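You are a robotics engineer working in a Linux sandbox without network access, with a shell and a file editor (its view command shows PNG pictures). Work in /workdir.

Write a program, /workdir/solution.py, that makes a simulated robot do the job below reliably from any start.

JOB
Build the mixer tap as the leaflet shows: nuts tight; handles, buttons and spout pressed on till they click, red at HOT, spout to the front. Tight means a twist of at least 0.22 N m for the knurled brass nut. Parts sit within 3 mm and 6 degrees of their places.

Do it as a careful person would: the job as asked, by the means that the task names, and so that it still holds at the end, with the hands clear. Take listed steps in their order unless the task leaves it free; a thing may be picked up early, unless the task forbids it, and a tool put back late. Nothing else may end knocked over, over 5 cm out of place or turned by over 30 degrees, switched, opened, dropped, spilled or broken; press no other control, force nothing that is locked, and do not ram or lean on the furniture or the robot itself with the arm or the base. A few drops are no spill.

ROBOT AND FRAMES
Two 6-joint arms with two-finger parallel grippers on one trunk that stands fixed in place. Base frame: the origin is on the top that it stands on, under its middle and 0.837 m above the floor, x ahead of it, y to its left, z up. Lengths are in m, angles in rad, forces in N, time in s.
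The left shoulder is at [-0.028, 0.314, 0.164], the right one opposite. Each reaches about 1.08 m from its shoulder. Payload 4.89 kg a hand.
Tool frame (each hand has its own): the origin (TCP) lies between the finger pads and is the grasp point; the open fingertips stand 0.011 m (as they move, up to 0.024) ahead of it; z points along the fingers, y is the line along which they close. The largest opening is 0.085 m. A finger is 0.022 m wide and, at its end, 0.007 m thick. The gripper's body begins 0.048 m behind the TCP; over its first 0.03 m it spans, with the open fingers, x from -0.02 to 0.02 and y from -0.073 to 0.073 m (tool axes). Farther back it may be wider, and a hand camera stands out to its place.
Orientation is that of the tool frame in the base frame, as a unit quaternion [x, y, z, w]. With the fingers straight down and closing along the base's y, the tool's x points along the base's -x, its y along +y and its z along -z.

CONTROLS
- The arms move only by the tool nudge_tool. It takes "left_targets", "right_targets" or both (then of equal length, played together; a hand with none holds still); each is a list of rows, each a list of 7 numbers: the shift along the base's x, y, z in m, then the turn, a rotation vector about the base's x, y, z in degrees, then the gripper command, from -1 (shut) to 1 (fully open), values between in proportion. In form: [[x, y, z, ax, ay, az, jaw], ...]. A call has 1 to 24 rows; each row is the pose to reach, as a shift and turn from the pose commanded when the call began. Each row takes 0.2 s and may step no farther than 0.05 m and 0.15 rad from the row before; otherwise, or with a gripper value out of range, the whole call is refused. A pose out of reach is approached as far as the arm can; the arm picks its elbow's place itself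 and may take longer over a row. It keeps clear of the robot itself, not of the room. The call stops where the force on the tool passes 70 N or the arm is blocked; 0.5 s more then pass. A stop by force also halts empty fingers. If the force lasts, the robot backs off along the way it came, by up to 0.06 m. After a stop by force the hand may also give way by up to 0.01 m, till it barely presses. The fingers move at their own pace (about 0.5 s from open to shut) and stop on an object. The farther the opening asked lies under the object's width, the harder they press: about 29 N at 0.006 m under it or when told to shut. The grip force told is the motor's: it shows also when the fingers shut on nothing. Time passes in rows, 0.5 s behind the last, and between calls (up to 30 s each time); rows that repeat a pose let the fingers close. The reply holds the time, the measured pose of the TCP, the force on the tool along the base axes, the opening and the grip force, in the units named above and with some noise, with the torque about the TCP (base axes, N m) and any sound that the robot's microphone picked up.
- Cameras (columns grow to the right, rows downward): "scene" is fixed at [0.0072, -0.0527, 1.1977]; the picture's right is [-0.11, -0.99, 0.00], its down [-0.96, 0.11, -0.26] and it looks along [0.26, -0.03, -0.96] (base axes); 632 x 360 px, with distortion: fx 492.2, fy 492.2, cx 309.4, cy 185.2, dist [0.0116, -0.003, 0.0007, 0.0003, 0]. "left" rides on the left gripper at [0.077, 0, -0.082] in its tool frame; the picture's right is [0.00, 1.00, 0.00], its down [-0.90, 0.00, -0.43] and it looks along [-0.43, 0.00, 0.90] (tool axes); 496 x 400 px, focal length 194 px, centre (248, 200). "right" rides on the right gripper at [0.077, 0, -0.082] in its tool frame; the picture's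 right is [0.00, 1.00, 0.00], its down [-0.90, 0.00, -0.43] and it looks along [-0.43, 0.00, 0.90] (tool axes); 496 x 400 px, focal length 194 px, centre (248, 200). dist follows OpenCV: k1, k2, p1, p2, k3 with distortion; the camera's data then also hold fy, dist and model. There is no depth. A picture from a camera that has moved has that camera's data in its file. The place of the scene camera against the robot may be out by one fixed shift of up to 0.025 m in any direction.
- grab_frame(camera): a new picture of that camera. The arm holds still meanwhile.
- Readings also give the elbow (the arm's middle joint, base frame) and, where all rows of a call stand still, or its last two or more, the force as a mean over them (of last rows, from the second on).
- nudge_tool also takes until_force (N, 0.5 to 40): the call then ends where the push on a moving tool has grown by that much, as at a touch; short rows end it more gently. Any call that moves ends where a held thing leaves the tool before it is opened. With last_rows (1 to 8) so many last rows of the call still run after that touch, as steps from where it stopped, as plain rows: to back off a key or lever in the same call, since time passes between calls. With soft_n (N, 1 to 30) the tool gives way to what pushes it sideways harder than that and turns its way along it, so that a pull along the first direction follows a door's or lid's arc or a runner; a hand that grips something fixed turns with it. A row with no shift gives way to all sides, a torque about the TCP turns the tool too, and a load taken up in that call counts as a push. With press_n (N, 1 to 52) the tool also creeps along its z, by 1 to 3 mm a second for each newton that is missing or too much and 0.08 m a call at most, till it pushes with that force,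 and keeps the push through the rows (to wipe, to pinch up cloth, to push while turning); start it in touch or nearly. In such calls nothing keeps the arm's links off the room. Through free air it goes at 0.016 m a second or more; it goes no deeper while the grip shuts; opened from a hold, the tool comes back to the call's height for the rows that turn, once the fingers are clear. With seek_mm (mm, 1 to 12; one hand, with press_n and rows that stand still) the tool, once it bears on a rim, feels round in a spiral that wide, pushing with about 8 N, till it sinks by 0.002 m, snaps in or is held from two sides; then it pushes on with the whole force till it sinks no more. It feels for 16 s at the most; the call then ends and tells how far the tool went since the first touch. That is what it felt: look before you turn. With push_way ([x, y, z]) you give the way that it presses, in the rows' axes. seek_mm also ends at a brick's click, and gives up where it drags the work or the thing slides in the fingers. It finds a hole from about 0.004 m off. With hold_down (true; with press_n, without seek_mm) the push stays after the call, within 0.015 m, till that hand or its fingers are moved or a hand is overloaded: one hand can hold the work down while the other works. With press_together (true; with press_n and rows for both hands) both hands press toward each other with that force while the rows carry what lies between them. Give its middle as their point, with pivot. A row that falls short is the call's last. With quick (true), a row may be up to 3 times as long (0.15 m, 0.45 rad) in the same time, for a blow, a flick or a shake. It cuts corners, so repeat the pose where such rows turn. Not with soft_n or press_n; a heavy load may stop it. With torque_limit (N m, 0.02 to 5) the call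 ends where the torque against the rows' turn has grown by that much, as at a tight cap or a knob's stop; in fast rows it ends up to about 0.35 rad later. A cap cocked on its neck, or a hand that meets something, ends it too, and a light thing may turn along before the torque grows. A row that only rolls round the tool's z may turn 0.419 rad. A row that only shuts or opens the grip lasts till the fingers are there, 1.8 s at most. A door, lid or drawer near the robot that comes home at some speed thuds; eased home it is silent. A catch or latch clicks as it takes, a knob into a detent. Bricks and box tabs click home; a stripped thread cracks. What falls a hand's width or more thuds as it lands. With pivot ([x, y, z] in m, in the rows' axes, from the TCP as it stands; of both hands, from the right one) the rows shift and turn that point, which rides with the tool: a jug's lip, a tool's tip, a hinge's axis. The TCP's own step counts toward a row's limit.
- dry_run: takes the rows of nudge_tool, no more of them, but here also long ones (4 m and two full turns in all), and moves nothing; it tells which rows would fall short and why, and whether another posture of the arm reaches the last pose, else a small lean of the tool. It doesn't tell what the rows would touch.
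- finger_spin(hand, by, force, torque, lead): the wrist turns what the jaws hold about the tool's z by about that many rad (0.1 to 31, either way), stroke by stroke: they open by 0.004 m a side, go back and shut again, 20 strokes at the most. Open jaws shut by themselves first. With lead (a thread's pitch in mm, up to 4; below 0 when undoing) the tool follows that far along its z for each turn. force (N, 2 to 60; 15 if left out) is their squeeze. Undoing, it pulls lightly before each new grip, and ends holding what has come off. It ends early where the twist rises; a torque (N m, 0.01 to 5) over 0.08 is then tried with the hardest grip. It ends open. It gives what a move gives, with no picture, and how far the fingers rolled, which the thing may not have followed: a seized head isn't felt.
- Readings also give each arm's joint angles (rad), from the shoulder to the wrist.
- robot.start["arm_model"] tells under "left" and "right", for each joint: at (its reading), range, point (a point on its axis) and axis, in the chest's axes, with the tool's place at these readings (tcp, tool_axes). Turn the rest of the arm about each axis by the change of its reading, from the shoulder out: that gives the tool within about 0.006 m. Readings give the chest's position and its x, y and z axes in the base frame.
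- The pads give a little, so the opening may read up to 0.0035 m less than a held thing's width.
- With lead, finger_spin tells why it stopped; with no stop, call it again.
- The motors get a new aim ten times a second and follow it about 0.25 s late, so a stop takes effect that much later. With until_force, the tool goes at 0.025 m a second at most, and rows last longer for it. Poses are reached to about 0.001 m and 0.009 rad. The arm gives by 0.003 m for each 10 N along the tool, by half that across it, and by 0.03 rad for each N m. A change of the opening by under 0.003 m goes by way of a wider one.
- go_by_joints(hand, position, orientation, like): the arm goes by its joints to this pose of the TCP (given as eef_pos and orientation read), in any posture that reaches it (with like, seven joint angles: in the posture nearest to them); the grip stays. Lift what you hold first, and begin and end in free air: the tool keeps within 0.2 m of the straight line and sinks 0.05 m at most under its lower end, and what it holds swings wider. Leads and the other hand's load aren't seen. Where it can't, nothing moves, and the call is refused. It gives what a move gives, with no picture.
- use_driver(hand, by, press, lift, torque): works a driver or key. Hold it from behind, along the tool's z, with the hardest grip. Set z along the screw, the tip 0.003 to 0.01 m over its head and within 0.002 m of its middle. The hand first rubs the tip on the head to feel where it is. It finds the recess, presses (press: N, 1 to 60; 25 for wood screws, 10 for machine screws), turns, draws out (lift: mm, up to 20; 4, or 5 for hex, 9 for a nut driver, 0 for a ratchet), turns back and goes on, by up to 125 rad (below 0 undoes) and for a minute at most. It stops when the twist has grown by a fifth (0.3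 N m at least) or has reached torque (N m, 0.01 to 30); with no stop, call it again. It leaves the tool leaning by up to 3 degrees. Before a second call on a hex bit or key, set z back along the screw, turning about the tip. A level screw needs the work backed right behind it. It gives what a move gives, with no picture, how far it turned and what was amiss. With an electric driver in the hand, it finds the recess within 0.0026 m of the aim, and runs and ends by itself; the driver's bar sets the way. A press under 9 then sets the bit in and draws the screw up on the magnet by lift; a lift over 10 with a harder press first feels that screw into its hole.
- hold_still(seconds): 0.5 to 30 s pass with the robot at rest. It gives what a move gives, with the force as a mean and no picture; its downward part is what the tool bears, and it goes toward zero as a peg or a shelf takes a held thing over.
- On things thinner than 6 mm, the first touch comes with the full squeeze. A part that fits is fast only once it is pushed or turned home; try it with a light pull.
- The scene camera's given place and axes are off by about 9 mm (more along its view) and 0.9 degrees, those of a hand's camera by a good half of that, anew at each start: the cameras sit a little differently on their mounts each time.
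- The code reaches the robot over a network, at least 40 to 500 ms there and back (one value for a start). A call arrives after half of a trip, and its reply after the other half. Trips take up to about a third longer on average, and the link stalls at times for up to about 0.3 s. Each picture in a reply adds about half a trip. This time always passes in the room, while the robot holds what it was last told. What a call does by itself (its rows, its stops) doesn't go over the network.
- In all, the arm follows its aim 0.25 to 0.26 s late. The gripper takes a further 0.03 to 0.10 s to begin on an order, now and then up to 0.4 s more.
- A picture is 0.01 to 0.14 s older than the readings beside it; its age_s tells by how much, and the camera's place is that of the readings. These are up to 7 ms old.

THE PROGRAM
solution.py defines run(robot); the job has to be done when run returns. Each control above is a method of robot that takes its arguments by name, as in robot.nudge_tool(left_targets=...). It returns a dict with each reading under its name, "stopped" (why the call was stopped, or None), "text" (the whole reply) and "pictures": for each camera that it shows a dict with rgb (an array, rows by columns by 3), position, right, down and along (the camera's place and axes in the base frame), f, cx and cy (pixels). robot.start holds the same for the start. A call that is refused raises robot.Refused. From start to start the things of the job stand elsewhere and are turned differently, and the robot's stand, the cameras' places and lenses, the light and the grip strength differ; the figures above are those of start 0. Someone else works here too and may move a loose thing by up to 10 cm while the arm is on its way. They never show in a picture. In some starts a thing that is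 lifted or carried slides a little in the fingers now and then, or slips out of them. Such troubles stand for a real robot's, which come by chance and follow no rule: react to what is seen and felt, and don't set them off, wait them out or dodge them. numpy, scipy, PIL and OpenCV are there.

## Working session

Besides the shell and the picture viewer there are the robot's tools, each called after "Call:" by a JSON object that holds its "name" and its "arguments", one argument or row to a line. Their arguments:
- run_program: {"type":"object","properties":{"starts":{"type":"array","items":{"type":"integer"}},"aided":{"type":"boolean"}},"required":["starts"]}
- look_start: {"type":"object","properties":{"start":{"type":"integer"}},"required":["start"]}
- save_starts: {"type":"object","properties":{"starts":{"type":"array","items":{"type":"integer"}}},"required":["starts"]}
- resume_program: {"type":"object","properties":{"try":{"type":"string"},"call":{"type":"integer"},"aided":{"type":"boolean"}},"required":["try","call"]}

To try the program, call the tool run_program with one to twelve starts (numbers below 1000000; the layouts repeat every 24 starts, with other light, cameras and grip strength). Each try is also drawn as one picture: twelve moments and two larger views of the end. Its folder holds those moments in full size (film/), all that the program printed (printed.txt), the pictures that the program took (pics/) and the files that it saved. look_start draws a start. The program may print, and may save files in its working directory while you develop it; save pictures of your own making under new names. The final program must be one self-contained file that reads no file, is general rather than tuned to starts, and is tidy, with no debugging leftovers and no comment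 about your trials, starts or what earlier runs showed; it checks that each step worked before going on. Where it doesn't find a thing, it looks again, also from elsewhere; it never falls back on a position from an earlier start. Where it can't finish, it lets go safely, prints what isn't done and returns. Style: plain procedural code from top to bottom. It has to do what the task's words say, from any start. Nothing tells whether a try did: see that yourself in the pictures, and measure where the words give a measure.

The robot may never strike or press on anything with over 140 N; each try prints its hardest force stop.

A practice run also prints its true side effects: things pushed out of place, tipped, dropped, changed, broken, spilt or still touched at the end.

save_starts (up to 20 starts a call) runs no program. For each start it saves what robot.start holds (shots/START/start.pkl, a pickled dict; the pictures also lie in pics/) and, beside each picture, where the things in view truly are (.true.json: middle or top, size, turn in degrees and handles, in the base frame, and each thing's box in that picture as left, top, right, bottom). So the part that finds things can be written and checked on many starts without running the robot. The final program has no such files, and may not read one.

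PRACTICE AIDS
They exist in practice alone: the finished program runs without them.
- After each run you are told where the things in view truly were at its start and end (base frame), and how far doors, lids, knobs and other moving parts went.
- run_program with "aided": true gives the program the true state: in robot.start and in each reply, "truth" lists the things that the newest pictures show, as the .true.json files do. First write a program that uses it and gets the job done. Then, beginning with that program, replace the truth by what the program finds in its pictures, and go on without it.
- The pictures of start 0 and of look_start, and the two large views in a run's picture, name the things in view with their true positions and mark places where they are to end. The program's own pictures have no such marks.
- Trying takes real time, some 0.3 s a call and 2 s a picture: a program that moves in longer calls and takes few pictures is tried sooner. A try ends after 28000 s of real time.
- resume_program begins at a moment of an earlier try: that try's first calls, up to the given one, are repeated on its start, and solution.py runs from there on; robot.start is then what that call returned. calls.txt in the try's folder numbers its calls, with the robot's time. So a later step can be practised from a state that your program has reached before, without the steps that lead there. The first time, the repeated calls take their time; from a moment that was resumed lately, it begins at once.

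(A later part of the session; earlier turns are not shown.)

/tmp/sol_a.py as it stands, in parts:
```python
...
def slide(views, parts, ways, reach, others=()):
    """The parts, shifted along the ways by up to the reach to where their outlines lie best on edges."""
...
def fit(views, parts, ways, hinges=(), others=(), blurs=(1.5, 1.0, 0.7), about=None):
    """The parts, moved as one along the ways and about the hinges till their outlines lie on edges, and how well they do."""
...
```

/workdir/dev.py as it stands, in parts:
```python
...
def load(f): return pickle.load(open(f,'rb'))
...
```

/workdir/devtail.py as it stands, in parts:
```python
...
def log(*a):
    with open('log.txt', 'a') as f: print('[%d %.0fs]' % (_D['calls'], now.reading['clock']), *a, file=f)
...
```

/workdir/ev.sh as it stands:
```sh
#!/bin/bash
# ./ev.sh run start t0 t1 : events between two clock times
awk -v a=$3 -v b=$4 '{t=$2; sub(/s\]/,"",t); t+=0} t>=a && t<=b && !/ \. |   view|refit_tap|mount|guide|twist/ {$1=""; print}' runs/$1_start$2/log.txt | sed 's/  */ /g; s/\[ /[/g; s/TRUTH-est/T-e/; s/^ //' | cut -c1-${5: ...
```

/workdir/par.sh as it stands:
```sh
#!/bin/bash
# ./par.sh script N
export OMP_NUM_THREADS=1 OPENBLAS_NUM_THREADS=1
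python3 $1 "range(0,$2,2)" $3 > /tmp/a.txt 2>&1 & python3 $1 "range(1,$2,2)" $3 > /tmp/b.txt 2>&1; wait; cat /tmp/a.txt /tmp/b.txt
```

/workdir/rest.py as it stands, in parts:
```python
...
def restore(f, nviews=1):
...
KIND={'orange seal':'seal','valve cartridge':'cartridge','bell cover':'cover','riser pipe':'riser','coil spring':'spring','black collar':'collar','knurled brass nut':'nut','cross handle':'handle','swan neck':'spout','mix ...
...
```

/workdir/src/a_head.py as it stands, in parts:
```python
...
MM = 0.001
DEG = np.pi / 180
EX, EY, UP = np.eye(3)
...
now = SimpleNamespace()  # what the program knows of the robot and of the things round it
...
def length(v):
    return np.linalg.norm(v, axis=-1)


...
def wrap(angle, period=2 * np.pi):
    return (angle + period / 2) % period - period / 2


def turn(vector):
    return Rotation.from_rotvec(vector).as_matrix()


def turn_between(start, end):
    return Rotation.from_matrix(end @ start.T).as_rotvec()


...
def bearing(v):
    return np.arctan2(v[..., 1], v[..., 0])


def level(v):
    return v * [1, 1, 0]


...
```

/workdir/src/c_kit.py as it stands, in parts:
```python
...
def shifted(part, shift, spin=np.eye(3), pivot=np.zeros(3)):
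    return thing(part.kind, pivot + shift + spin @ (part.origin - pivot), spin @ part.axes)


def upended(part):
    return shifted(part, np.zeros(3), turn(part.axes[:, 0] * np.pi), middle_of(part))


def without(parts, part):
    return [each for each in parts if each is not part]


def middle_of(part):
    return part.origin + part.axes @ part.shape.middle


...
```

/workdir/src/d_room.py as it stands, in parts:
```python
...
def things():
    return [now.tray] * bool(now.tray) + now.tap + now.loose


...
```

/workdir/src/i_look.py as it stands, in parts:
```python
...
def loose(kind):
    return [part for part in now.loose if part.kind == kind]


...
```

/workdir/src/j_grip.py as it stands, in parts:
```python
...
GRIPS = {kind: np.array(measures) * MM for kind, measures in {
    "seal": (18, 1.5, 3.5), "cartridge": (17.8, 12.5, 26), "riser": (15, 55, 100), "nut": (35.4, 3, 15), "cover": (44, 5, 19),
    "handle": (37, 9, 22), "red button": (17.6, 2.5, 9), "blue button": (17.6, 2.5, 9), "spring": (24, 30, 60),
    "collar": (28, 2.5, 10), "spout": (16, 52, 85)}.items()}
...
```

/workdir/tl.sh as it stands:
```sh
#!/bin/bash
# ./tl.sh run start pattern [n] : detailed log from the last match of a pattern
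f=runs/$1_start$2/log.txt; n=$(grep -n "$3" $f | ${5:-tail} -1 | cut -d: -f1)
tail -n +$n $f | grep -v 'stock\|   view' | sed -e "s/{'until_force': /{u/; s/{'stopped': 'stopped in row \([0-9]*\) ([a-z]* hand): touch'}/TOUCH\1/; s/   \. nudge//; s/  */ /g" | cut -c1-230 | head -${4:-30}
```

```bash
cd /workdir && ./ev.sh 035 319 915 980 | head -14; echo; ./ev.sh 035 321 280 410 | head -16; echo;  ./ev.sh 035 321 750 965 | head -30; echo; ./ev.sh 035 326 230 280 | head -12; echo; ./ev.sh 035 325 1620 1700 | head -20
```

```text
916s] seated foot [-0.1 -0.1 46.1] clicked False
921s] colour 0.75 score 0.66 cover
921s] shows_seated True cover 1 score 0.66 dz 0.7 col 0.75
921s] PLACED cover T-e [0.5 0.4 0. ] tilt 0 yaw -82.0
921s] ===== handle 1
921s] plan handle right lean 7 [0, 0] room 7.6 open 51 tilt 0 [391.8 -494.4 10. ] -> [383.2 5. 82. ]
928s] colour 0.86 score 0.61 handle
928s] closer [0.3 0.4 -0. ] T-e [-0.1 0.1 0.5] tilt 0 yaw 170.0
934s] TROUBLE something is in the way of the hand
935s] LOOK ROUND [392.1 -494.1 24.5]
961s] ===== handle 1
961s] plan handle right lean 7 [0, 0] room 7.6 open 51 tilt 0 [392.2 -494.1 10. ] -> [383.2 5. 82. ]
968s] colour 0.86 score 0.57 handle
968s] closer [0.1 -0. 0. ] T-e [-0.3 0.1 0.5] tilt 0 yaw 170.0

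280s] colour 0.72 score 0.62 cartridge
280s] shows_seated True cartridge 1 score 0.62 dz -2.8 col 0.72
280s] PLACED cartridge T-e [0. 1.1 -0.3] tilt 0 yaw 13.0
280s] ===== riser 2
280s] plan riser left lean 0 [0, 0] room 7.4 open 29 tilt 0 [442.4 -330.2 10. ] -> [315. -0.1 48. ]
284s] colour 0.58 score 0.72 riser
284s] closer [0.2 0.6 0. ] T-e [-0.7 -0.4 -0. ] tilt 0 yaw -90.0
296s] load [-0.9 0. 79.3] [0.0016 0. -1. ]
302s] refit_load score 0.43 [0. 0. 4.] turn [-0. 0. -0.] T-e [-0.6 -0.2 -15.1] tilt 0 yaw -80.0
308s] TROUBLE something is in the way of the hand
308s] ===== riser 2
311s] refit_load score 0.43 [-0. 0. 2.7] turn [0. 0. -0.] T-e [0.2 -0.1 -12.7] tilt 0 yaw -80.0
399s] TROUBLE the riser does not go down to its seat
399s] ===== riser 2
403s] refit_load score 0.43 [0. -0. 0.] turn [0. 0. -0.] T-e [-0.3 -0.1 -11.9] tilt 0 yaw -79.0
408s] TROUBLE something is in the way of the hand

752s] colour 0.84 score 0.75 nut
752s] shows_seated True nut 1 score 0.75 dz -0.6 col 0.84
752s] PLACED nut T-e [-0.7 -0. 0. ] tilt 0 yaw 57.0
752s] ===== nut 2
752s] plan nut left lean 25 [0.0035, 0] room 5.2 open 49 tilt 0 [189.9 -402.5 0. ] -> [314.8 -0. 53. ]
766s] colour 0.85 score 0.77 nut
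766s] closer [1.3 -0.2 0. ] T-e [-1.3 -0.3 -0.5] tilt 0 yaw 174.0
777s] TROUBLE the fingers did not get the nut
777s] LOOK ROUND [191.3 -402.7 7.5]
780s] ===== nut 2
780s] plan nut left lean 25 [0.0035, 0] room 5.2 open 49 tilt 0 [191.2 -402.7 0. ] -> [314.8 -0. 53. ]
787s] TROUBLE the nut is not where it was
787s] LOOK ROUND [194.4 -410. 7.5]
790s] colour 0.89 score 0.20 nut
790s] colour 0.03 score 0.20 nut
790s] colour 0.04 score 0.20 nut
790s] colour 0.03 score 0.20 nut
790s] colour 0.87 score 0.81 nut
790s] ===== nut 2
790s] plan nut left lean 25 [0.0035, 0] room 5.1 open 49 tilt 0 [131.4 -327.5 0. ] -> [314.8 -0. 53. ]
796s] colour 0.69 score 0.77 nut
796s] closer [0.3 1.1 0. ] T-e [-0.9 -0.6 -0.5] tilt 0 yaw -179.0
806s] load [6. 0. 28.2] [-0.4205 0. -0.9073]
812s] refit_load score 0.48 [0. -0. 0.] turn [-0. 0. 0.] T-e [-0.6 1.1 -4.3] tilt 38 yaw -142.0
906s] TROUBLE the nut does not go down to its seat
907s] SET DOWN nut [136.1 -322. 28.4]
915s] LOOK ROUND [132.4 -327.3 64.4]
926s] colour 0.40 score 0.15 nut
926s] colour 0.03 score 0.15 nut
926s] colour 0.23 score 0.15 nut

230s] shows_seated True seal 1 score 0.80 dz -42.0 col 0.58
230s] PLACED seal T-e [-0.5 0.5 0. ] tilt 0 yaw -68.0
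230s] ===== cartridge 1
230s] plan cartridge left lean 0 [0, 0] room 7.4 open 32 tilt 0 [489.5 -258.7 0. ] -> [332.4 -43.9 48. ]
235s] colour 0.83 score 0.71 cartridge
235s] closer [-1. 0.2 0. ] T-e [0.4 0.5 -0.3] tilt 0 yaw -90.0
248s] load [-0.4 0. 37. ] [0.0044 -0. -1. ]
254s] refit_load score 0.47 [0. 0. -0.] turn [0. 0. -0.] T-e [-0.5 0.4 -11.1] tilt 2 yaw -94.0
259s] TROUBLE something is in the way of the hand
260s] ===== cartridge 1
262s] refit_load score 0.47 [-0. 0. -0.] turn [0. -0. -0.] T-e [-0.4 0.9 -11. ] tilt 2 yaw -94.0
268s] TROUBLE something is in the way of the hand

1621s] colour 0.65 score 0.87 red button
1621s] shows_seated True red button 1 score 0.87 dz -0.5 col 0.65
1621s] PLACED red button T-e [0. 0. 0.] tilt 0 yaw -74.0
1621s] ===== blue button 3
1621s] plan blue button right lean 7 [0, 0] room 9.3 open 32 tilt 0 [233.9 -475.9 19. ] -> [342.4 16.5 105. ]
1635s] colour 0.53 score 0.73 blue button
1635s] closer [0.7 -1. 0. ] T-e [-0.7 0.9 0. ] tilt 0 yaw -95.0
1648s] TROUBLE the fingers did not get the blue button
1648s] LOOK ROUND [234.7 -476.9 24. ]
1650s] ===== blue button 3
1650s] plan blue button right lean 7 [0, 0] room 9.3 open 32 tilt 0 [234.5 -476.9 19. ] -> [342.4 16.5 105. ]
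1653s] colour 0.51 score 0.74 blue button
1653s] closer [-0.5 -0.2 0. ] T-e [-1.2 0.1 0. ] tilt 0 yaw -95.0
1666s] TROUBLE the fingers did not get the blue button
1666s] LOOK ROUND [234.2 -477.1 24. ]
1669s] ===== blue button 3
1669s] plan blue button right lean 7 [0, 0] room 9.3 open 32 tilt 0 [234. -477.1 19. ] -> [342.4 16.5 105. ]
1672s] colour 0.59 score 0.72 blue button
1672s] closer [-0.4 1.1 0. ] T-e [-0.8 0.1 0. ] tilt 0 yaw -96.0
1684s] TROUBLE the fingers did not get the blue button
```

```bash
cd /workdir && ./tl.sh 035 325 "===== blue button" 16 head | cut -c1-200; ./tl.sh 035 319 "===== handle" 12 head | cut -c1-200;  ./tl.sh 035 321 "766s. closer" 12 head | cut -c1-200; ./tl.sh 035 326 "===== handle 1" 14 tail | cut -c1-200
```

```text
[869 1621s] ===== blue button 3
[869 1621s] plan blue button right lean 7 [0, 0] room 9.3 open 32 tilt 0 [ 233.9 -475.9 19. ] -> [342.4 16.5 105. ]
[870 1626s] left 15 [267.1 330.6 276.2] F [-0.5, 0.6, 0.7] w 0.0263 
[871 1633s] right 24 [ 233.5 -476.8 186.5] F [0.0, 0.1, -0.4] w 0.0313 
[872 1634s] right 2 [ 236.9 -476.7 110. ] F [0.1, -0.6, 0.1] w 0.0313 
[874 1635s] colour 0.53 score 0.73 blue button
[874 1635s] closer [ 0.7 -1. 0. ] TRUTH-est [-0.7 0.9 0. ] tilt 0 yaw -95.0
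[875 1636s] right 1 [ 238.5 -478.4 109.9] F [-0.6, -0.1, -0.3] w 0.0313 
[876 1639s] right 14 {u5} [ 237.8 -478.3 56.4] F [-0.1, 0.5, -0.1] w 0.0313 
[877 1640s] right 3 {u5} [ 237.6 -479.1 50.5] F [-0.3, 0.1, 0.3] w 0.0313 {'right hand out of reach, approached as far as the arm can': "row 3 (row 3: the arm would meet the robot's body; short by 0.0
[878 1642s] right 2 [ 237.6 -479. 50.5] F [0.8, 0.5, 0.0] w 0.0313 
[879 1642s] right 2 [ 237.6 -479. 50.5] F [0.8, -1.0, 0.6] w 0.0313 {'right hand out of reach, approached as far as the arm can': "row 1 (row 1: the arm would meet the robot's body; short by 0.003 m a
[880 1643s] right 2 [ 237.6 -479. 50.5] F [0.2, 0.5, -0.3] w 0.0313 
[881 1644s] right 2 [ 237.5 -479. 50.5] F [0.1, 0.9, -0.2] w 0.0313 {'right hand out of reach, approached as far as the arm can': "row 1 (row 1: the arm would meet the robot's body; short by 0.003 m a
[882 1645s] right 2 [ 238.1 -479.2 53.2] F [1.6, 0.2, 7.6] w 0.0003 
[883 1647s] right 2 [ 238.1 -479.2 53.4] F [1.2, 0.7, -0.1] w 0.032 
[471 921s] ===== handle 1
[471 921s] plan handle right lean 7 [0, 0] room 7.6 open 51 tilt 0 [ 391.8 -494.4 10. ] -> [383.2 5. 82. ]
[472 926s] right 14 [ 388.6 -494.7 106.4] F [-0.9, -0.7, 0.9] w 0.051 
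[474 928s] colour 0.86 score 0.61 handle
[474 928s] closer [ 0.3 0.4 -0. ] TRUTH-est [-0.1 0.1 0.5] tilt 0 yaw 170.0
[475 929s] right 1 [ 389.7 -495.2 106.8] F [0.2, -0.4, -0.6] w 0.051 
[476 932s] right 14 {u5} [ 388.6 -495.6 52.2] F [-0.3, 0.6, -0.1] w 0.051 
[477 934s] right 3 {u5} [ 389.5 -496.2 45.6] F [0.4, -0.2, 1.5] w 0.051 TOUCH3
[477 934s] TROUBLE something is in the way of the hand
[478 935s] right 3 [ 389.5 -495.6 109. ] F [-0.3, 0.8, -0.1] w 0.051 
[478 935s] LOOK ROUND [ 392.1 -494.1 24.5]
[479 937s] right 2 [ 359.5 -516.6 150.7] F [-0.2, 0.0, -0.5] w 0.051 
[454 766s] closer [ 1.3 -0.2 0. ] TRUTH-est [-1.3 -0.3 -0.5] tilt 0 yaw 174.0
[455 766s] left 1 [ 197.5 -403.3 108.8] F [0.0, -0.1, -0.9] w 0.0491 
[456 771s] left 18 {u5} [ 197.4 -402.6 37.7] F [0.5, 0.4, 0.2] w 0.0491 
[457 772s] left 3 {u5} [ 197.5 -402.7 28.2] F [0.0, 0.0, -0.9] w 0.0491 
[458 773s] left 2 [ 197.5 -402.6 28.2] F [0.0, 0.4, -0.1] w 0.0491 
[459 774s] left 2 [ 197.5 -402.6 28.2] F [0.1, -0.1, 0.8] w 0.0001 
[460 775s] left 2 [ 197.5 -402.6 28.1] F [-0.1, -0.7, -1.0] w 0.0495 
[461 777s] left 4 [ 198.3 -403.1 107.6] F [0.4, -0.2, -0.8] w 0.0495 
[461 777s] TROUBLE the fingers did not get the nut
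[461 777s] LOOK ROUND [ 191.3 -402.7 7.5]
[462 779s] left 8 [ 219.9 -374.2 150.7] F [0.4, 0.7, 1.1] w 0.0495 
[464 780s] ===== nut 2
[624 1256s] ===== handle 1
[624 1256s] plan handle right lean 7 [0, 0] room 7.6 open 51 tilt 0 [ 377. -491. 10.] -> [332.3 -43.4 82. ]
[625 1291s] right 18 [ 433.6 -397.8 129.7] F [-0.3, 0.4, 0.7] w 0.051 
[626 1294s] right 12 [ 374.3 -488.8 107.5] F [0.2, 0.6, 0.1] w 0.051 
[628 1295s] colour 0.77 score 0.64 handle
[628 1295s] closer [ 1. -0.8 0. ] TRUTH-est [-1.1 0.8 0.5] tilt 0 yaw -90.0
[629 1296s] right 1 [ 375.2 -489.2 107.4] F [-0.3, 0.1, 0.4] w 0.051 
[630 1300s] right 14 {u5} [ 375.8 -489.8 52. ] F [0.1, 0.5, 0.1] w 0.051 
[631 1301s] right 3 {u5} [ 376.1 -489.7 43.3] F [0.8, 1.0, -0.2] w 0.051 
[632 1302s] right 2 [ 376.2 -489.8 43.5] F [0.2, -0.7, 0.4] w 0.051 
[633 1304s] right 2 [ 375.9 -490.4 43.7] F [0.2, -0.2, 0.3] w 0.0358 
[634 1306s] right 4 [ 375.4 -490.1 62.8] F [0.5, 0.9, -1.7] w 0.0358 
[634 1306s] load [ 1.6 0. 33.8] [-0.1228 0. -0.9924]
[635 1307s] right 3 [ 376.2 -488.9 119.6] F [-0.3, 0.0, -0.7] w 0.0358 
```

```bash
cd /workdir && cat hs.py; python3 hs.py 035 handle | cut -c1-330 | head -24; python3 hs.py 035 button | cut -c1-260 | head -12; python3 hs.py 035 spout | cut -c1-300 | head -4
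```

```text
import sys,re,glob
kind=sys.argv[2]
for f in sorted(glob.glob(f'runs/{sys.argv[1]}_*/log.txt')):
    L=open(f).read().split('\n'); on=False; out=[]
    if len(sys.argv)>3 and f.split('/')[1][9:] not in sys.argv[3:]: continue
    for l in L:
        if '=====' in l:
            if out: print(f.split('/')[1][9:],' '.join(out))
            out=[]; cur=kind in l; on=False; st=l.split()[-1]
        if 'guide ' in l and cur: on=True; out.append('\n  @'+st)
        if not on: continue
        m=re.search(r"nudge (\w)\w+ (\d+) (\{.*?\})? ?\[.*?([\d.]+) *\] F \[(.*?)\] w ([\d.]+) (foot \[(.*?)\])?(.*)",l)
        if m:
            o=m.group(3) or ''; o='u' if 'until' in o else 'P'+re.search(r"press_n': (\d+)",o).group(1) if 'press' in o else ''
            F=[float(x) for x in m.group(5).split(',')]; h=re.search(r"'heard': '(.*?)'",l)
            foot=m.group(8).split() if m.group(8) else None
            if foot and float(foot[2])<{'handle':90,'button':110,'spout':146}[kind] or h or float(m.group(6))>{'handle':.042,'button':.022,'spout':.021}[kind] and float(m.group(4))<135:
                out.append(f"{o or 'w%.0f'%(float(m.group(6))*1000)}:{foot[2] if foot else ''}({(F[0]**2+F[1]**2)**.5:.0f},{F[2]:.0f}){h.group(1).upper() if h else ''}")
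        if 'PLACED' in l: out.append(m.group(0) if 0 else re.sub(' +',' ',l.split('TRUTH-est')[-1])); on=False
        if 'TROUBLE' in l: out.append('<'+l.split('TROUBLE')[1][:30]+'>'); on=False
    if out: print(f.split('/')[1][9:],' '.join(out))
313 
  @1 P10:82.6(4,9)SNAP P6:82.6(5,6) u:82.6(1,-0) w47:(1,-0) w47:(1,1)  [ -47.9 -467. -71.5] tilt 0 yaw -96.0
313 
  @3 u:82.6(1,1) P10:81.5(3,11)SNAP P6:81.5(3,6) u:81.6(1,0) w46:(1,-0) w46:(0,-0)  [-0.4 -0.3 -0.5] tilt 0 yaw -15.0
318 
  @1 P10:85.1(0,1) P6:83.5(2,3) P14:81.(6,14)SNAP w46:(0,0)POP w36:(1,2)SNAP u:81.6(0,0) w46:(1,-1)POP  [-1. -0.3 -1.5] tilt 0 yaw 22.0
318 
  @3 P10:81.6(3,3)SNAP P6:81.5(4,3) u:81.5(0,0) w46:(1,-0)POP u:81.7(1,0) w46:(1,0)  [ 0.2 -0.1 -1.5] tilt 0 yaw 22.0
320 
  @1 u:81.3(4,-4)SNAP P6:81.3(2,7) u:81.3(2,1) w46:(1,0) w46:(0,-0)  [ 0.1 -0.4 -0.5] tilt 0 yaw -34.0
320 
  @3 P10:88.7(3,3) u:86.5(1,0) P10:84.8(3,6) P6:84.1(2,5) P14:82.6(2,12) P22:80.5(3,20) u:80.7(5,0)SNAP w46:(1,-1) w46:(0,-0)  [-125.8 84.5 -0.5] tilt 0 yaw -34.0
322 
  @1 u:80.8(2,-3)SNAP P6:80.8(4,6) u:80.8(4,-0) w46:(0,0) w46:(1,1)  [-0. -0.1 -0.5] tilt 0 yaw 2.0
322 
  @3 P10:87.4(4,1) P6:82.6(4,2) P14:80.9(6,15)SNAP w46:(1,-0) w46:(0,-0)  [-0.1 0.6 -0.5] tilt 0 yaw 2.0
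324 
  @1 P10:80.9(5,6)SNAP P6:80.9(4,5) u:80.9(0,0) w46:(0,0) w46:(1,1)  [-0.3 0.4 -0.5] tilt 0 yaw -120.0
324 
  @3 P10:80.9(6,7)SNAP P6:80.8(5,5) u:80.8(2,0) w46:(1,0)POP w36:(4,0)SNAP u:81.5(1,0) w46:(1,-1)POP  [-132. 76.5 -0.5] tilt 0 yaw -120.0
325 
  @1 P10:84.(4,-1) P6:81.(5,5)SNAP u:81.1(4,-1) w46:(0,0)POP w36:(1,0)SNAP u:81.5(4,0) w47:(0,0)POP  [ 0. 0.3 -1.5] tilt 0 yaw -55.0
325 
  @3 P10:89.4(4,2) u:82.5(1,1) P10:80.2(5,10)SNAP P6:80.2(5,4) u:80.2(1,0) w46:(1,1)POP w36:(3,0)SNAP u:81.(1,0) w46:(1,-0)POP  [ 0.5 0.2 -1.5] tilt 0 yaw -56.0
318 
  @1 u:109.1(1,-0) P10:105.2(5,10)SNAP P6:105.2(3,6) u:105.2(4,1) w27:(0,-1) w27:(1,1)  [-0.3 -0.2 0. ] tilt 0 yaw -75.0
318 
  @3 u:109.4(1,1) P10:105.(5,10)SNAP P6:104.9(4,6) u:104.9(5,0) w27:(1,0) w27:(1,-1) [682 1361s] PLACED blue button 
320 
  @1 u:107.4(1,1) P10:106.9(4,11) P6:107.(2,6) P14:105.5(8,16) P22:104.7(9,20) u:104.9(4,1) w27:(1,-0) w27:(0,-0)  [-0.7 -0.6 2. ] tilt 0 yaw -60.0
320 
  @3 u:106.5(0,-1)SNAP P6:106.4(3,8) u:106.5(0,-0) w27:(1,-0) w27:(1,-0) [651 1373s] PLACED blue button 
322 
  @1 u:109.3(0,0) P10:105.3(7,12)SNAP P6:105.3(6,4) u:105.3(0,-0) w27:(2,0) w27:(0,1)  [-0. -0.5 0. ] tilt 0 yaw -14.0
322 
  @3 u:101.9(1,1) P10:101.2(4,11)
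318 
  @2 < the spout does not go down to>
318 
  @2 u:142.8(1,-1) P12:130.8(1,11) P6:130.8(3,5)
```

```bash
cd /workdir && cat > t50.py <<'EOF'
# in-hand views: as-taken pose against truth; wide search
from rest import *
def cases():
    for d in sorted(glob.glob('runs/035_*')):
        L=open(d+'/log.txt').read().split('\n'); first=False
        for i,l in enumerate(L):
            if 'load [' in l and 'refit' not in l: first=True
            if 'refit_load' in l and first:
                first=False
                yield d+'/'+re.search(r'view (s\d+_\w+)',[x for x in L[i-3:i] if 'view s' in x][-1]).group(1)+'.pkl'
def search(view,held):
    pads, hinge = view.tcp + view.tool[:, 2] * 0.018, view.tool[:, 1]
    out=[]
    for swing, drop in itertools.product(np.array([0,-14,14,-28,28,-42,42]) * DEG, (0, 0.006, 0.012, 0.018)):
        if swing and drop>0.007 or drop > GRIPS[held.kind][2]-GRIPS[held.kind][1]: continue
        guess = shifted(held, -drop * UP, turn(hinge * swing), pads)
        (p,), s = fit([view], slide([view], [guess], [UP], 0.003), [UP], [hinge], about=pads)
        out.append((s,p))
    return max(out,key=lambda x:x[0])
if __name__=='__main__':
  C=list(cases()); R=[]
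  for k in eval(sys.argv[1]):
    if k>=len(C): break
    f=C[k]; v=restore(f)[0]; (held,),v.held=v.held,[]
    T=[t for t in v.truth if KIND.get(t['name'],t['name'])==held.kind]
    t=min(T,key=lambda t:length(middle_of(held)-t['centre'])) if T else None
    if t and length(middle_of(held)-t['centre'])>0.03: t=None
    t0=time.time()
    (p0,),s0=fit([v],[held],[UP],[],blurs=(1,0.7)); s,p=search(v,held)
    print(f[9:],held.kind,'s0 %.2f s %.2f'%(s0,s),'found dz %.1f tilt %.0f'%((middle_of(p)-middle_of(held))[2]/MM,length(turn_between(p.axes,held.axes))/DEG),'true',(np.round((t['centre']-middle_of(held))/MM,1),t['tilt']) if t else None,'%.1fs'%(time.time()-t0),flush=True)
EOF
./par.sh t50.py 200 > /tmp/t50.txt; wc -l /tmp/t50.txt; python3 - <<'EOF'
import re,collections,numpy as np
D=collections.defaultdict(list)
for l in open('/tmp/t50.txt'):
    m=re.search(r'pkl (.*) s0 (\S+) s (\S+) found dz (\S+) tilt (\S+) true (.*) \S+s$',l)
    if not m: print(l); continue
    k,s0,s=m.group(1),float(m.group(2)),float(m.group(3))
    t=re.search(r'\[(.*)\]\), (\d+)',m.group(6)); 
    moved=t and (abs(float(t.group(1).split(',')[2]))>2.5 or int(t.group(2))>5)
    if moved or s-s0>0.06: print(('MOVED ' if moved else '      ')+re.sub(' +',' ',l.strip().replace('array','')))
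    D[k].append(s0)
for k in D: print(k,len(D[k]),np.round(np.percentile(D[k],[0,10,50,100]),2))
EOF
```

```text
166 /tmp/t50.txt
      start313/s019_left.pkl seal s0 0.80 s 0.89 found dz -3.9 tilt 36 true (([-0.5, 0.4, 1.3]), 5) 0.1s
      start313/s025_left.pkl seal s0 0.72 s 0.79 found dz -5.9 tilt 58 true (([0.1, 0.2, 1.5]), 3) 0.1s
MOVED start317/s068_left.pkl nut s0 0.41 s 0.67 found dz 3.9 tilt 9 true (([-0.7, -2.3, 0.1]), 180) 0.4s
      start318/s019_left.pkl seal s0 0.82 s 0.88 found dz -4.4 tilt 55 true (([-0.5, 0.2, 1.6]), 3) 0.1s
      start318/s025_left.pkl seal s0 0.72 s 0.82 found dz -5.5 tilt 46 true (([0.6, 0. , 1. ]), 3) 0.1s
      start318/s088_right.pkl spring s0 0.48 s 0.59 found dz -8.1 tilt 9 true (([1.5, 0.2, 0.2]), 0) 0.3s
      start318/s099_right.pkl spout s0 0.57 s 0.75 found dz 21.8 tilt 46 true None 0.7s
      start320/s071_right.pkl handle s0 0.38 s 0.49 found dz -0.0 tilt 7 true None 0.8s
MOVED start321/s019_left.pkl seal s0 0.73 s 0.81 found dz -0.5 tilt 42 true (([-0. , 1.3, 4.5]), 2) 0.1s
      start321/s042_left.pkl riser s0 0.62 s 0.68 found dz -0.0 tilt 2 true (([-0.5, -0. , 0.4]), 0) 0.4s
MOVED start322/s025_left.pkl seal s0 0.76 s 0.86 found dz -5.0 tilt 57 true (([-0.2, 0.2, 0.9]), 7) 0.1s
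      start324/s022_left.pkl seal s0 0.71 s 0.84 found dz -4.9 tilt 63 true (([-0.6, -0.2, 1.8]), 1) 0.1s
MOVED start325/s030_left.pkl seal s0 0.74 s 0.77 found dz -10.8 tilt 53 true (([-0.5, -0.1, -0.5]), 178) 0.2s
      start326/s019_left.pkl seal s0 0.73 s 0.80 found dz -4.5 tilt 62 true (([-0.1, -0.5, 2.1]), 3) 0.1s
MOVED start326/s025_left.pkl seal s0 0.70 s 0.80 found dz 4.0 tilt 11 true (([-0. , 0.3, 1.6]), 6) 0.1s
MOVED start328/s095_right.pkl spring s0 0.64 s 0.69 found dz -0.4 tilt 4 true (([ 0.7, -0.8, 0.4]), 180) 0.2s
      start329/s019_left.pkl seal s0 0.70 s 0.79 found dz -6.5 tilt 50 true (([ 0.4, -0.1, 0.9]), 2) 0.1s
MOVED start313/s034_left.pkl riser s0 0.71 s 0.71 found dz -3.8 tilt 0 true (([-0.2, -0.1, -4.1]), 0) 0.5s
      start317/s019_left.pkl seal s0 0.69 s 0.79 found dz -5.8 tilt 60 true (([-0.1, -0.1, 2.4]), 4) 0.1s
MOVED start317/s057_left.pkl nut s0 0.68 s 0.77 found dz -2.3 tilt 31 true (([0.2, 0.3, 0.1]), 180) 0.4s
MOVED start317/s080_left.pkl nut s0 0.68 s 0.74 found dz -1.7 tilt 30 true (([-0.6, -0.7, 0.6]), 180) 0.4s
      start318/s063_right.pkl handle s0 0.44 s 0.51 found dz 1.0 tilt 7 true (([0.8, 0.3, 0.3]), 5) 0.7s
      start318/s080_right.pkl spring s0 0.45 s 0.54 found dz 1.5 tilt 30 true (([-0.3, -0.8, -0. ]), 0) 0.3s
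      start319/s025_left.pkl seal s0 0.72 s 0.79 found dz -1.4 tilt 44 true (([ 0.2, -0.3, 1.8]), 3) 0.1s
MOVED start320/s052_right.pkl nut s0 0.78 s 0.79 found dz -5.3 tilt 0 true (([-0.4, 0.1, -4.7]), 0) 0.5s
      start320/s080_right.pkl spring s0 0.52 s 0.61 found dz -0.2 tilt 4 true (([-0.9, 0. , -0.1]), 0) 0.3s
MOVED start321/s034_left.pkl riser s0 0.42 s 0.69 found dz -19.3 tilt 1 true (([ -0.6, -0.2, -19.1]), 0) 0.3s
MOVED start321/s059_left.pkl nut s0 0.41 s 0.86 found dz -4.1 tilt 34 true (([-0.6, 1.1, -4.3]), 38) 0.4s
      start322/s022_left.pkl seal s0 0.77 s 0.89 found dz -7.5 tilt 49 true (([0. , 0. , 0.1]), 0) 0.1s
      start324/s019_left.pkl seal s0 0.76 s 0.83 found dz -7.8 tilt 51 true (([-0.1, 0.6, 0.1]), 0) 0.1s
MOVED start324/s025_left.pkl seal s0 0.73 s 0.90 found dz -0.9 tilt 34 true (([0.1, 0.5, 2.7]), 6) 0.1s
      start325/s027_left.pkl seal s0 0.81 s 0.89 found dz -6.8 tilt 47 true (([-0.3, 0.8, 0.2]), 1) 0.1s
MOVED start326/s028_left.pkl cartridge s0 0.47 s 0.69 found dz -12.0 tilt 2 true (([ -0.5, 0.4, -11.1]), 2) 0.3s
MOVED start326/s044_right.pkl cartridge s0 0.66 s 0.75 found dz 1.0 tilt 9 true (([1.5, 2.4, 1.2]), 7) 0.3s
      start328/s019_left.pkl seal s0 0.84 s 0.90 found dz -2.2 tilt 39 true (([ 0.4, -0.1, 1.6]), 5) 0.1s
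      start329/s022_left.pkl seal s0 0.66 s 0.74 found dz -0.2 tilt 6 true (([ 0.3, -0.1, 1.5]), 0) 0.1s
MOVED start329/s058_right.pkl cover s0 0.56 s 0.56 found dz -2.0 tilt 1 true (([-0.5, 0. , -3.2]), 0) 0.3s
seal 36 [0.66 0.7  0.76 0.88]
cartridge 25 [0.47 0.69 0.75 0.82]
nut 36 [0.41 0.68 0.77 0.84]
cover 20 [0.56 0.57 0.65 0.75]
handle 16 [0.33 0.34 0.48 0.59]
riser 13 [0.42 0.6  0.69 0.76]
blue button 5 [0.83 0.84 0.88 0.89]
spring 4 [0.45 0.46 0.5  0.64]
spout 2 [0.57 0.57 0.59 0.61]
collar 3 [0.71 0.72 0.76 0.77]
red button 6 [0.7  0.76 0.9  0.94]
```

```bash
cd /workdir && cat > t51.py <<'EOF'
from t50 import *
C=list(cases())
for k in eval(sys.argv[1]):
    if k>=len(C): break
    f=C[k]; v=restore(f)[0]; (held,),v.held=v.held,[]
    T=[t for t in v.truth if KIND.get(t['name'],t['name'])==held.kind]
    t=min(T,key=lambda t:length(middle_of(held)-t['centre'])) if T else None
    if not t or length(middle_of(held)-t['centre'])>0.03: continue
    _,s00=fit([v],[held],[EX*1e-3],[],blurs=(0.7,))
    (p,),s=max((fit([v],slide([v],[shifted(held,-d*UP)],[UP],0.003),[UP]) for d in (0,0.005)),key=lambda x:x[1])
    dz=(middle_of(p)-middle_of(held))[2]/MM; tz=(t['centre']-middle_of(held))[2]/MM
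    if abs(dz)>2.2 or abs(tz)>2.2: print(f[14:22],held.kind,'s00 %.2f gain %.2f dz %.1f true %.1f'%(s00,s-s00,dz,tz),t['tilt'])
EOF
./par.sh t51.py 200 | sort -k2,2 -k6,6n
```

```text
326/s028 cartridge s00 0.47 gain 0.23 dz -11.6 true -11.1 2
329/s058 cover s00 0.20 gain 0.36 dz -3.2 true -3.2 0
317/s068 nut s00 0.40 gain 0.17 dz 2.8 true 0.1 180
321/s059 nut s00 0.18 gain 0.30 dz 4.5 true -4.3 38
320/s052 nut s00 0.41 gain 0.38 dz -4.4 true -4.7 0
321/s034 riser s00 0.31 gain 0.12 dz -4.0 true -19.1 0
313/s034 riser s00 0.57 gain 0.14 dz -3.9 true -4.1 0
328/s022 seal s00 0.78 gain 0.05 dz 2.5 true 1.6 5
317/s019 seal s00 0.61 gain 0.08 dz 1.9 true 2.4 4
324/s025 seal s00 0.62 gain 0.10 dz 2.7 true 2.7 6
321/s019 seal s00 0.62 gain 0.11 dz 3.1 true 4.5 2
326/s025 seal s00 0.59 gain 0.13 dz 2.5 true 1.6 6
319/s025 seal s00 0.61 gain 0.14 dz 2.6 true 1.8 3
318/s080 spring s00 0.42 gain 0.06 dz -3.3 true -0.0 0
318/s088 spring s00 0.38 gain 0.08 dz -9.3 true 0.2 0
```

```bash
cd /workdir && cat > t52.py <<'EOF'
# upright against upended in the close view and in the hand
from t50 import *
import collections
def closers():
    for d in sorted(glob.glob('runs/035_*')):
        L=open(d+'/log.txt').read().split('\n'); kind=None
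        for i,l in enumerate(L):
            m=re.search(r'\] plan (.*?) (left|right) .*tilt (\d+) \[(.*?)\]',l)
            if m: kind,org,tl=m.group(1),np.array(m.group(4).split(),float)*MM,int(m.group(3))
            if ' closer [' in l and kind in('nut','cover','red button','blue button'):
                yield d+'/'+re.search(r'view (s\d+_\w+)',[x for x in L[i-4:i] if 'view s' in x][-1]).group(1)+'.pkl',kind,org
D=collections.defaultdict(list)
def tr(v,p):
    T=[t for t in v.truth if KIND.get(t['name'],t['name'])==p.kind and length(middle_of(p)-t['centre'])<0.02]
    return T[0]['tilt'] if T else None
for f,kind,org in closers():
    v=restore(f)[0]; p=min(loose(kind),key=lambda p:length(p.origin-org)); o=without(things(),p); t=tr(v,p)
    if abs(p.axes[2,2])<0.95: continue
    if p.axes[2,2]<0: p=upended(p)
    s=[fit([v],slide([v],[q],[EX,EY],0.004,o),[EX,EY],[],o)[1] for q in (p,upended(p))]
    D['close',kind,t if t is None else 90*round(t/90)].append(round(s[0]-s[1],2))
for f in cases():
    v=restore(f)[0]; (p,),v.held=v.held,[]; t=tr(v,p)
    if p.kind not in('nut','cover','red button','blue button'): continue
    s=[fit([v],slide([v],[q],[UP],0.003),[UP])[1] for q in (p,upended(p))]
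    D['hand',p.kind,t if t is None else 90*round(t/90)].append(round(s[0]-s[1],2))
for k in sorted(D,key=str): print(k,sorted(D[k])[:9],len(D[k]),max(D[k]))
EOF
python3 t52.py | sed 's/np.float64//g; s/[()]//g'
```

```text
'close', 'blue button', 0 [0.15, 0.15, 0.15, 0.17, 0.17, 0.17, 0.19, 0.19] 8 0.19
'close', 'blue button', None [0.15, 0.15, 0.16, 0.16, 0.17, 0.18] 6 0.18
'close', 'cover', 0 [0.07, 0.08, 0.09, 0.11, 0.13, 0.13, 0.14, 0.15, 0.15] 23 0.42
'close', 'cover', 180 [0.23, 0.3, 0.32] 3 0.32
'close', 'cover', None [-0.3, 0.32] 2 0.32
'close', 'nut', 0 [0.01, 0.05, 0.05, 0.06, 0.08, 0.08, 0.09, 0.09, 0.09] 40 0.23
'close', 'nut', 180 [-0.09, -0.07, -0.06, -0.04] 4 -0.04
'close', 'red button', 0 [0.12, 0.16, 0.16, 0.18, 0.18, 0.18, 0.19, 0.22, 0.22] 12 0.23
'hand', 'blue button', None [0.23, 0.26, 0.28, 0.29, 0.29] 5 0.29
'hand', 'cover', 0 [0.31, 0.33, 0.42, 0.43, 0.44, 0.44, 0.48, 0.48, 0.49] 20 0.59
'hand', 'nut', 0 [-0.06, 0.03, 0.04, 0.05, 0.05, 0.05, 0.06, 0.06, 0.07] 33 0.26
'hand', 'nut', 180 [-0.14, -0.13, -0.1] 3 -0.1
'hand', 'red button', 0 [0.18, 0.26, 0.29, 0.29, 0.29, 0.33] 6 0.33
```

```bash
cd /workdir && sed -n '560,563p' runs/035_start318/calls.txt | cut -c1-400; for s in 313 318 320 322 324 325 328 329; do grep -h "plan handle\|'pop'\|PLACED handle" runs/035_start$s/log.txt | awk -v s=$s '/plan/{p=$5" lean "$7" "$8$9" open "$13} /pop/{pp=pp" POP"} /PLACED/{print s,p,pp,$NF; pp=""}'; done; ./tl.sh 035 325 "press_home" 14 head | cut -c1-220; python3 -c "
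import pickle
L=pickle.load(open('layouts.pkl','rb'))
import collections
print(collections.Counter(t['name'] for n in (L if isinstance(L,dict) else range(len(L))) for t in L[n]))"
```

```text
560 1117.3 s hold_still
561 1117.6 s grab_frame
562 1118.8 s nudge_tool
563 1122.4 s nudge_tool
313 right lean 0 [0,0] open 51  -96.0
313 right lean 0 [0,0] open 51  -15.0
318 right lean 7 [0,0] open 51  POP POP 22.0
318 right lean 7 [0,0] open 51  POP 22.0
320 left lean 7 [0,0] open 51  -34.0
320 right lean 7 [0,0] open 51  -34.0
322 right lean 7 [0,0] open 51  2.0
322 right lean 7 [0,0] open 51  2.0
324 left lean 7 [0,0] open 51  -120.0
324 right lean 7 [0,0] open 51  POP POP -120.0
325 right lean 7 [0,0] open 51  POP POP -55.0
325 right lean 7 [0,0] open 51  POP POP -56.0
328 right lean 0 [0,0.003] open 51  9.0
328 right lean 7 [0,0] open 51  9.0
329 right lean 7 [0,0] open 51  -12.0
[734 1405s] press_home
[735 1407s] right 6 {'press_n': 6.0, 'push_way': [0, 0, -1]} [215.2 -68.7 114. ] F [4.5, -1.9, 5.2] w 0.036 foot [ 0.6 -0.3 81. ] {'heard': 'snap'}
[736 1408s] right 1 [215.2 -68.8 114. ] F [6.1, 2.5, 2.1] w 0.036 
[737 1409s] right 9 {u2.5} [215.2 -68.8 114.1] F [3.0, 3.1, -1.3] w 0.036 foot [ 0.6 -0.4 81.1] TOUCH2
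[738 1410s] right 1 [215.1 -68.8 114.1] F [2.8, 5.6, 1.5] w 0.036 
[738 1410s] is_fast True clicked True True
[739 1411s] right 2 [215.2 -68.7 114. ] F [0.3, 0.0, 0.5] w 0.0461 {'heard': 'pop'}
[740 1412s] right 2 [215.1 -68.7 114.5] F [-0.6, -0.5, 0.4] w 0.0359 {'heard': 'snap'}
[741 1413s] right 9 {u2.5} [215.1 -68.8 114.5] F [2.3, 3.3, 0.2] w 0.0359 foot [ 0.5 -0.4 81.5] TOUCH2
[742 1414s] right 1 [215.1 -68.7 114.5] F [4.7, 0.6, 2.4] w 0.0359 
[742 1414s] is_fast True clicked True True
[743 1416s] right 2 [215.1 -68.7 114.5] F [-0.3, -0.3, 0.0] w 0.0466 {'heard': 'pop'}
[744 1417s] right 2 [212.4 -69.2 145.5] F [-0.2, 0.9, 0.7] w 0.0466 
[746 1418s] refit_tap 0.58 [-0.4 -0.3 0. ] 0.06
Counter({'knurled brass nut': 72, 'orange seal': 72, 'bell cover': 48, 'valve cartridge': 48, 'cross handle': 47, 'black collar': 24, 'coil spring': 24, 'mixer body': 24, 'red button': 24, 'riser pipe': 24, 'blue button': 8, 'swan neck': 7, 'mixer tap leaflet': 1})
```

```bash
cd /workdir && cat > t53.py <<'EOF'
from t50 import *
for f in cases():
    p=load(f)
    if p['held'][0][0]!='handle': continue
    v=restore(f)[0]; h=v.hand; held=v.held[0]; tool=v.tool
    T=[t for t in v.truth if 'cross' in t['name'] and length(middle_of(held)-t['centre'])<0.02]
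    C=[(round(t['centre'][2]*1000,1),t['tilt'],t['yaw']) for t in v.truth if ('cover' in t['name'] or 'cartr' in t['name']) and length(level(middle_of(held)-t['centre']))<0.05]
    print(f[14:22],h,'grip',v.read[h+'_gripper_force'],'w',v.read[h+'_grip_width'],'tool-body %.0f'%(wrap(bearing(tool[:,0])-bearing(now.tap[0].axes[:,0]))/DEG),'body %.1f'%(bearing(now.tap[0].axes[:,0])/DEG),[(t['tilt'],t['yaw']) for t in T],C)
EOF
python3 t53.py; grep -a -i "handle\|cartridge" runs/035_start325/printed.txt | head; python3 - <<'EOF'
import pickle
d=pickle.load(open('/workdir/runs/035_start325/s085_right.pkl','rb'))
for t in d['truth']:
    if 'cross' in t['name'] or 'cartr' in t['name']: print(t)
EOF
```

```text
313/s077 right grip 38.6 w 0.0356 tool-body -135 body -104.3 [] [(65.0, 0, -54.0), (76.0, 0, 116.0)]
313/s105 right grip 38.1 w 0.0355 tool-body -135 body -104.7 [(1, -15.0)] [(75.0, 0, 26.0), (63.0, 0, 24.0)]
318/s063 right grip 34.9 w 0.0355 tool-body -135 body 112.0 [(5, 22.0)] [(74.0, 0, -58.0), (63.0, 0, -27.0)]
318/s066 right grip 35.4 w 0.0358 tool-body 135 body 112.3 [(0, 22.0)] [(63.0, 0, -59.0), (74.0, 0, 128.0)]
320/s068 left grip 39.0 w 0.0358 tool-body -135 body -34.0 [(1, -34.0)] [(74.0, 0, -131.0), (63.0, 0, -93.0)]
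320/s071 right grip 38.7 w 0.0358 tool-body -45 body -33.7 [] [(74.0, 0, -177.0), (63.0, 0, 86.0)]
322/s136 right grip 29.5 w 0.036 tool-body 45 body -178.1 [(1, 2.0)] [(63.0, 0, 19.0), (74.0, 0, 169.0)]
322/s139 right grip 29.1 w 0.0364 tool-body 135 body -178.2 [(3, 2.0)] [(74.0, 0, 49.0), (63.0, 0, 53.0)]
324/s063 left grip 32.3 w 0.0361 tool-body 135 body -30.0 [(1, -120.0)] [(74.0, 0, -69.0), (63.0, 0, -60.0)]
324/s066 right grip 32.2 w 0.0362 tool-body -45 body -30.0 [] [(74.0, 0, -46.0), (63.0, 0, -142.0)]
325/s095 right grip 26.5 w 0.036 tool-body 135 body 34.4 [(1, -56.0)] [(63.0, 0, -120.0), (74.0, 0, -116.0)]
325/s098 right grip 26.3 w 0.0359 tool-body -135 body 34.5 [(3, -55.0)] [(74.0, 0, -51.0), (63.0, 0, -33.0)]
326/s085 right grip 30.3 w 0.0358 tool-body -45 body -94.0 [(0, -4.0)] [(74.0, 0, -94.0), (63.0, 0, 135.0)]
328/s068 right grip 31.1 w 0.0359 tool-body 45 body -171.1 [(0, 9.0)] [(63.0, 0, 58.0), (74.0, 0, 34.0)]
328/s071 right grip 30.3 w 0.0362 tool-body 45 body -171.2 [(1, 9.0)] [(74.0, 0, -56.0), (63.0, 0, 77.0)]
329/s064 right grip 42.0 w 0.0359 tool-body 45 body -101.6 [(3, -11.0)] [(65.0, 0, -30.0), (76.0, 0, -142.0)]Traceback (most recent call last):
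  File "<stdin>", line 2, in <module>
FileNotFoundError: [Errno 2] No such file or directory: '/workdir/runs/035_start325/s085_right.pkl'
```

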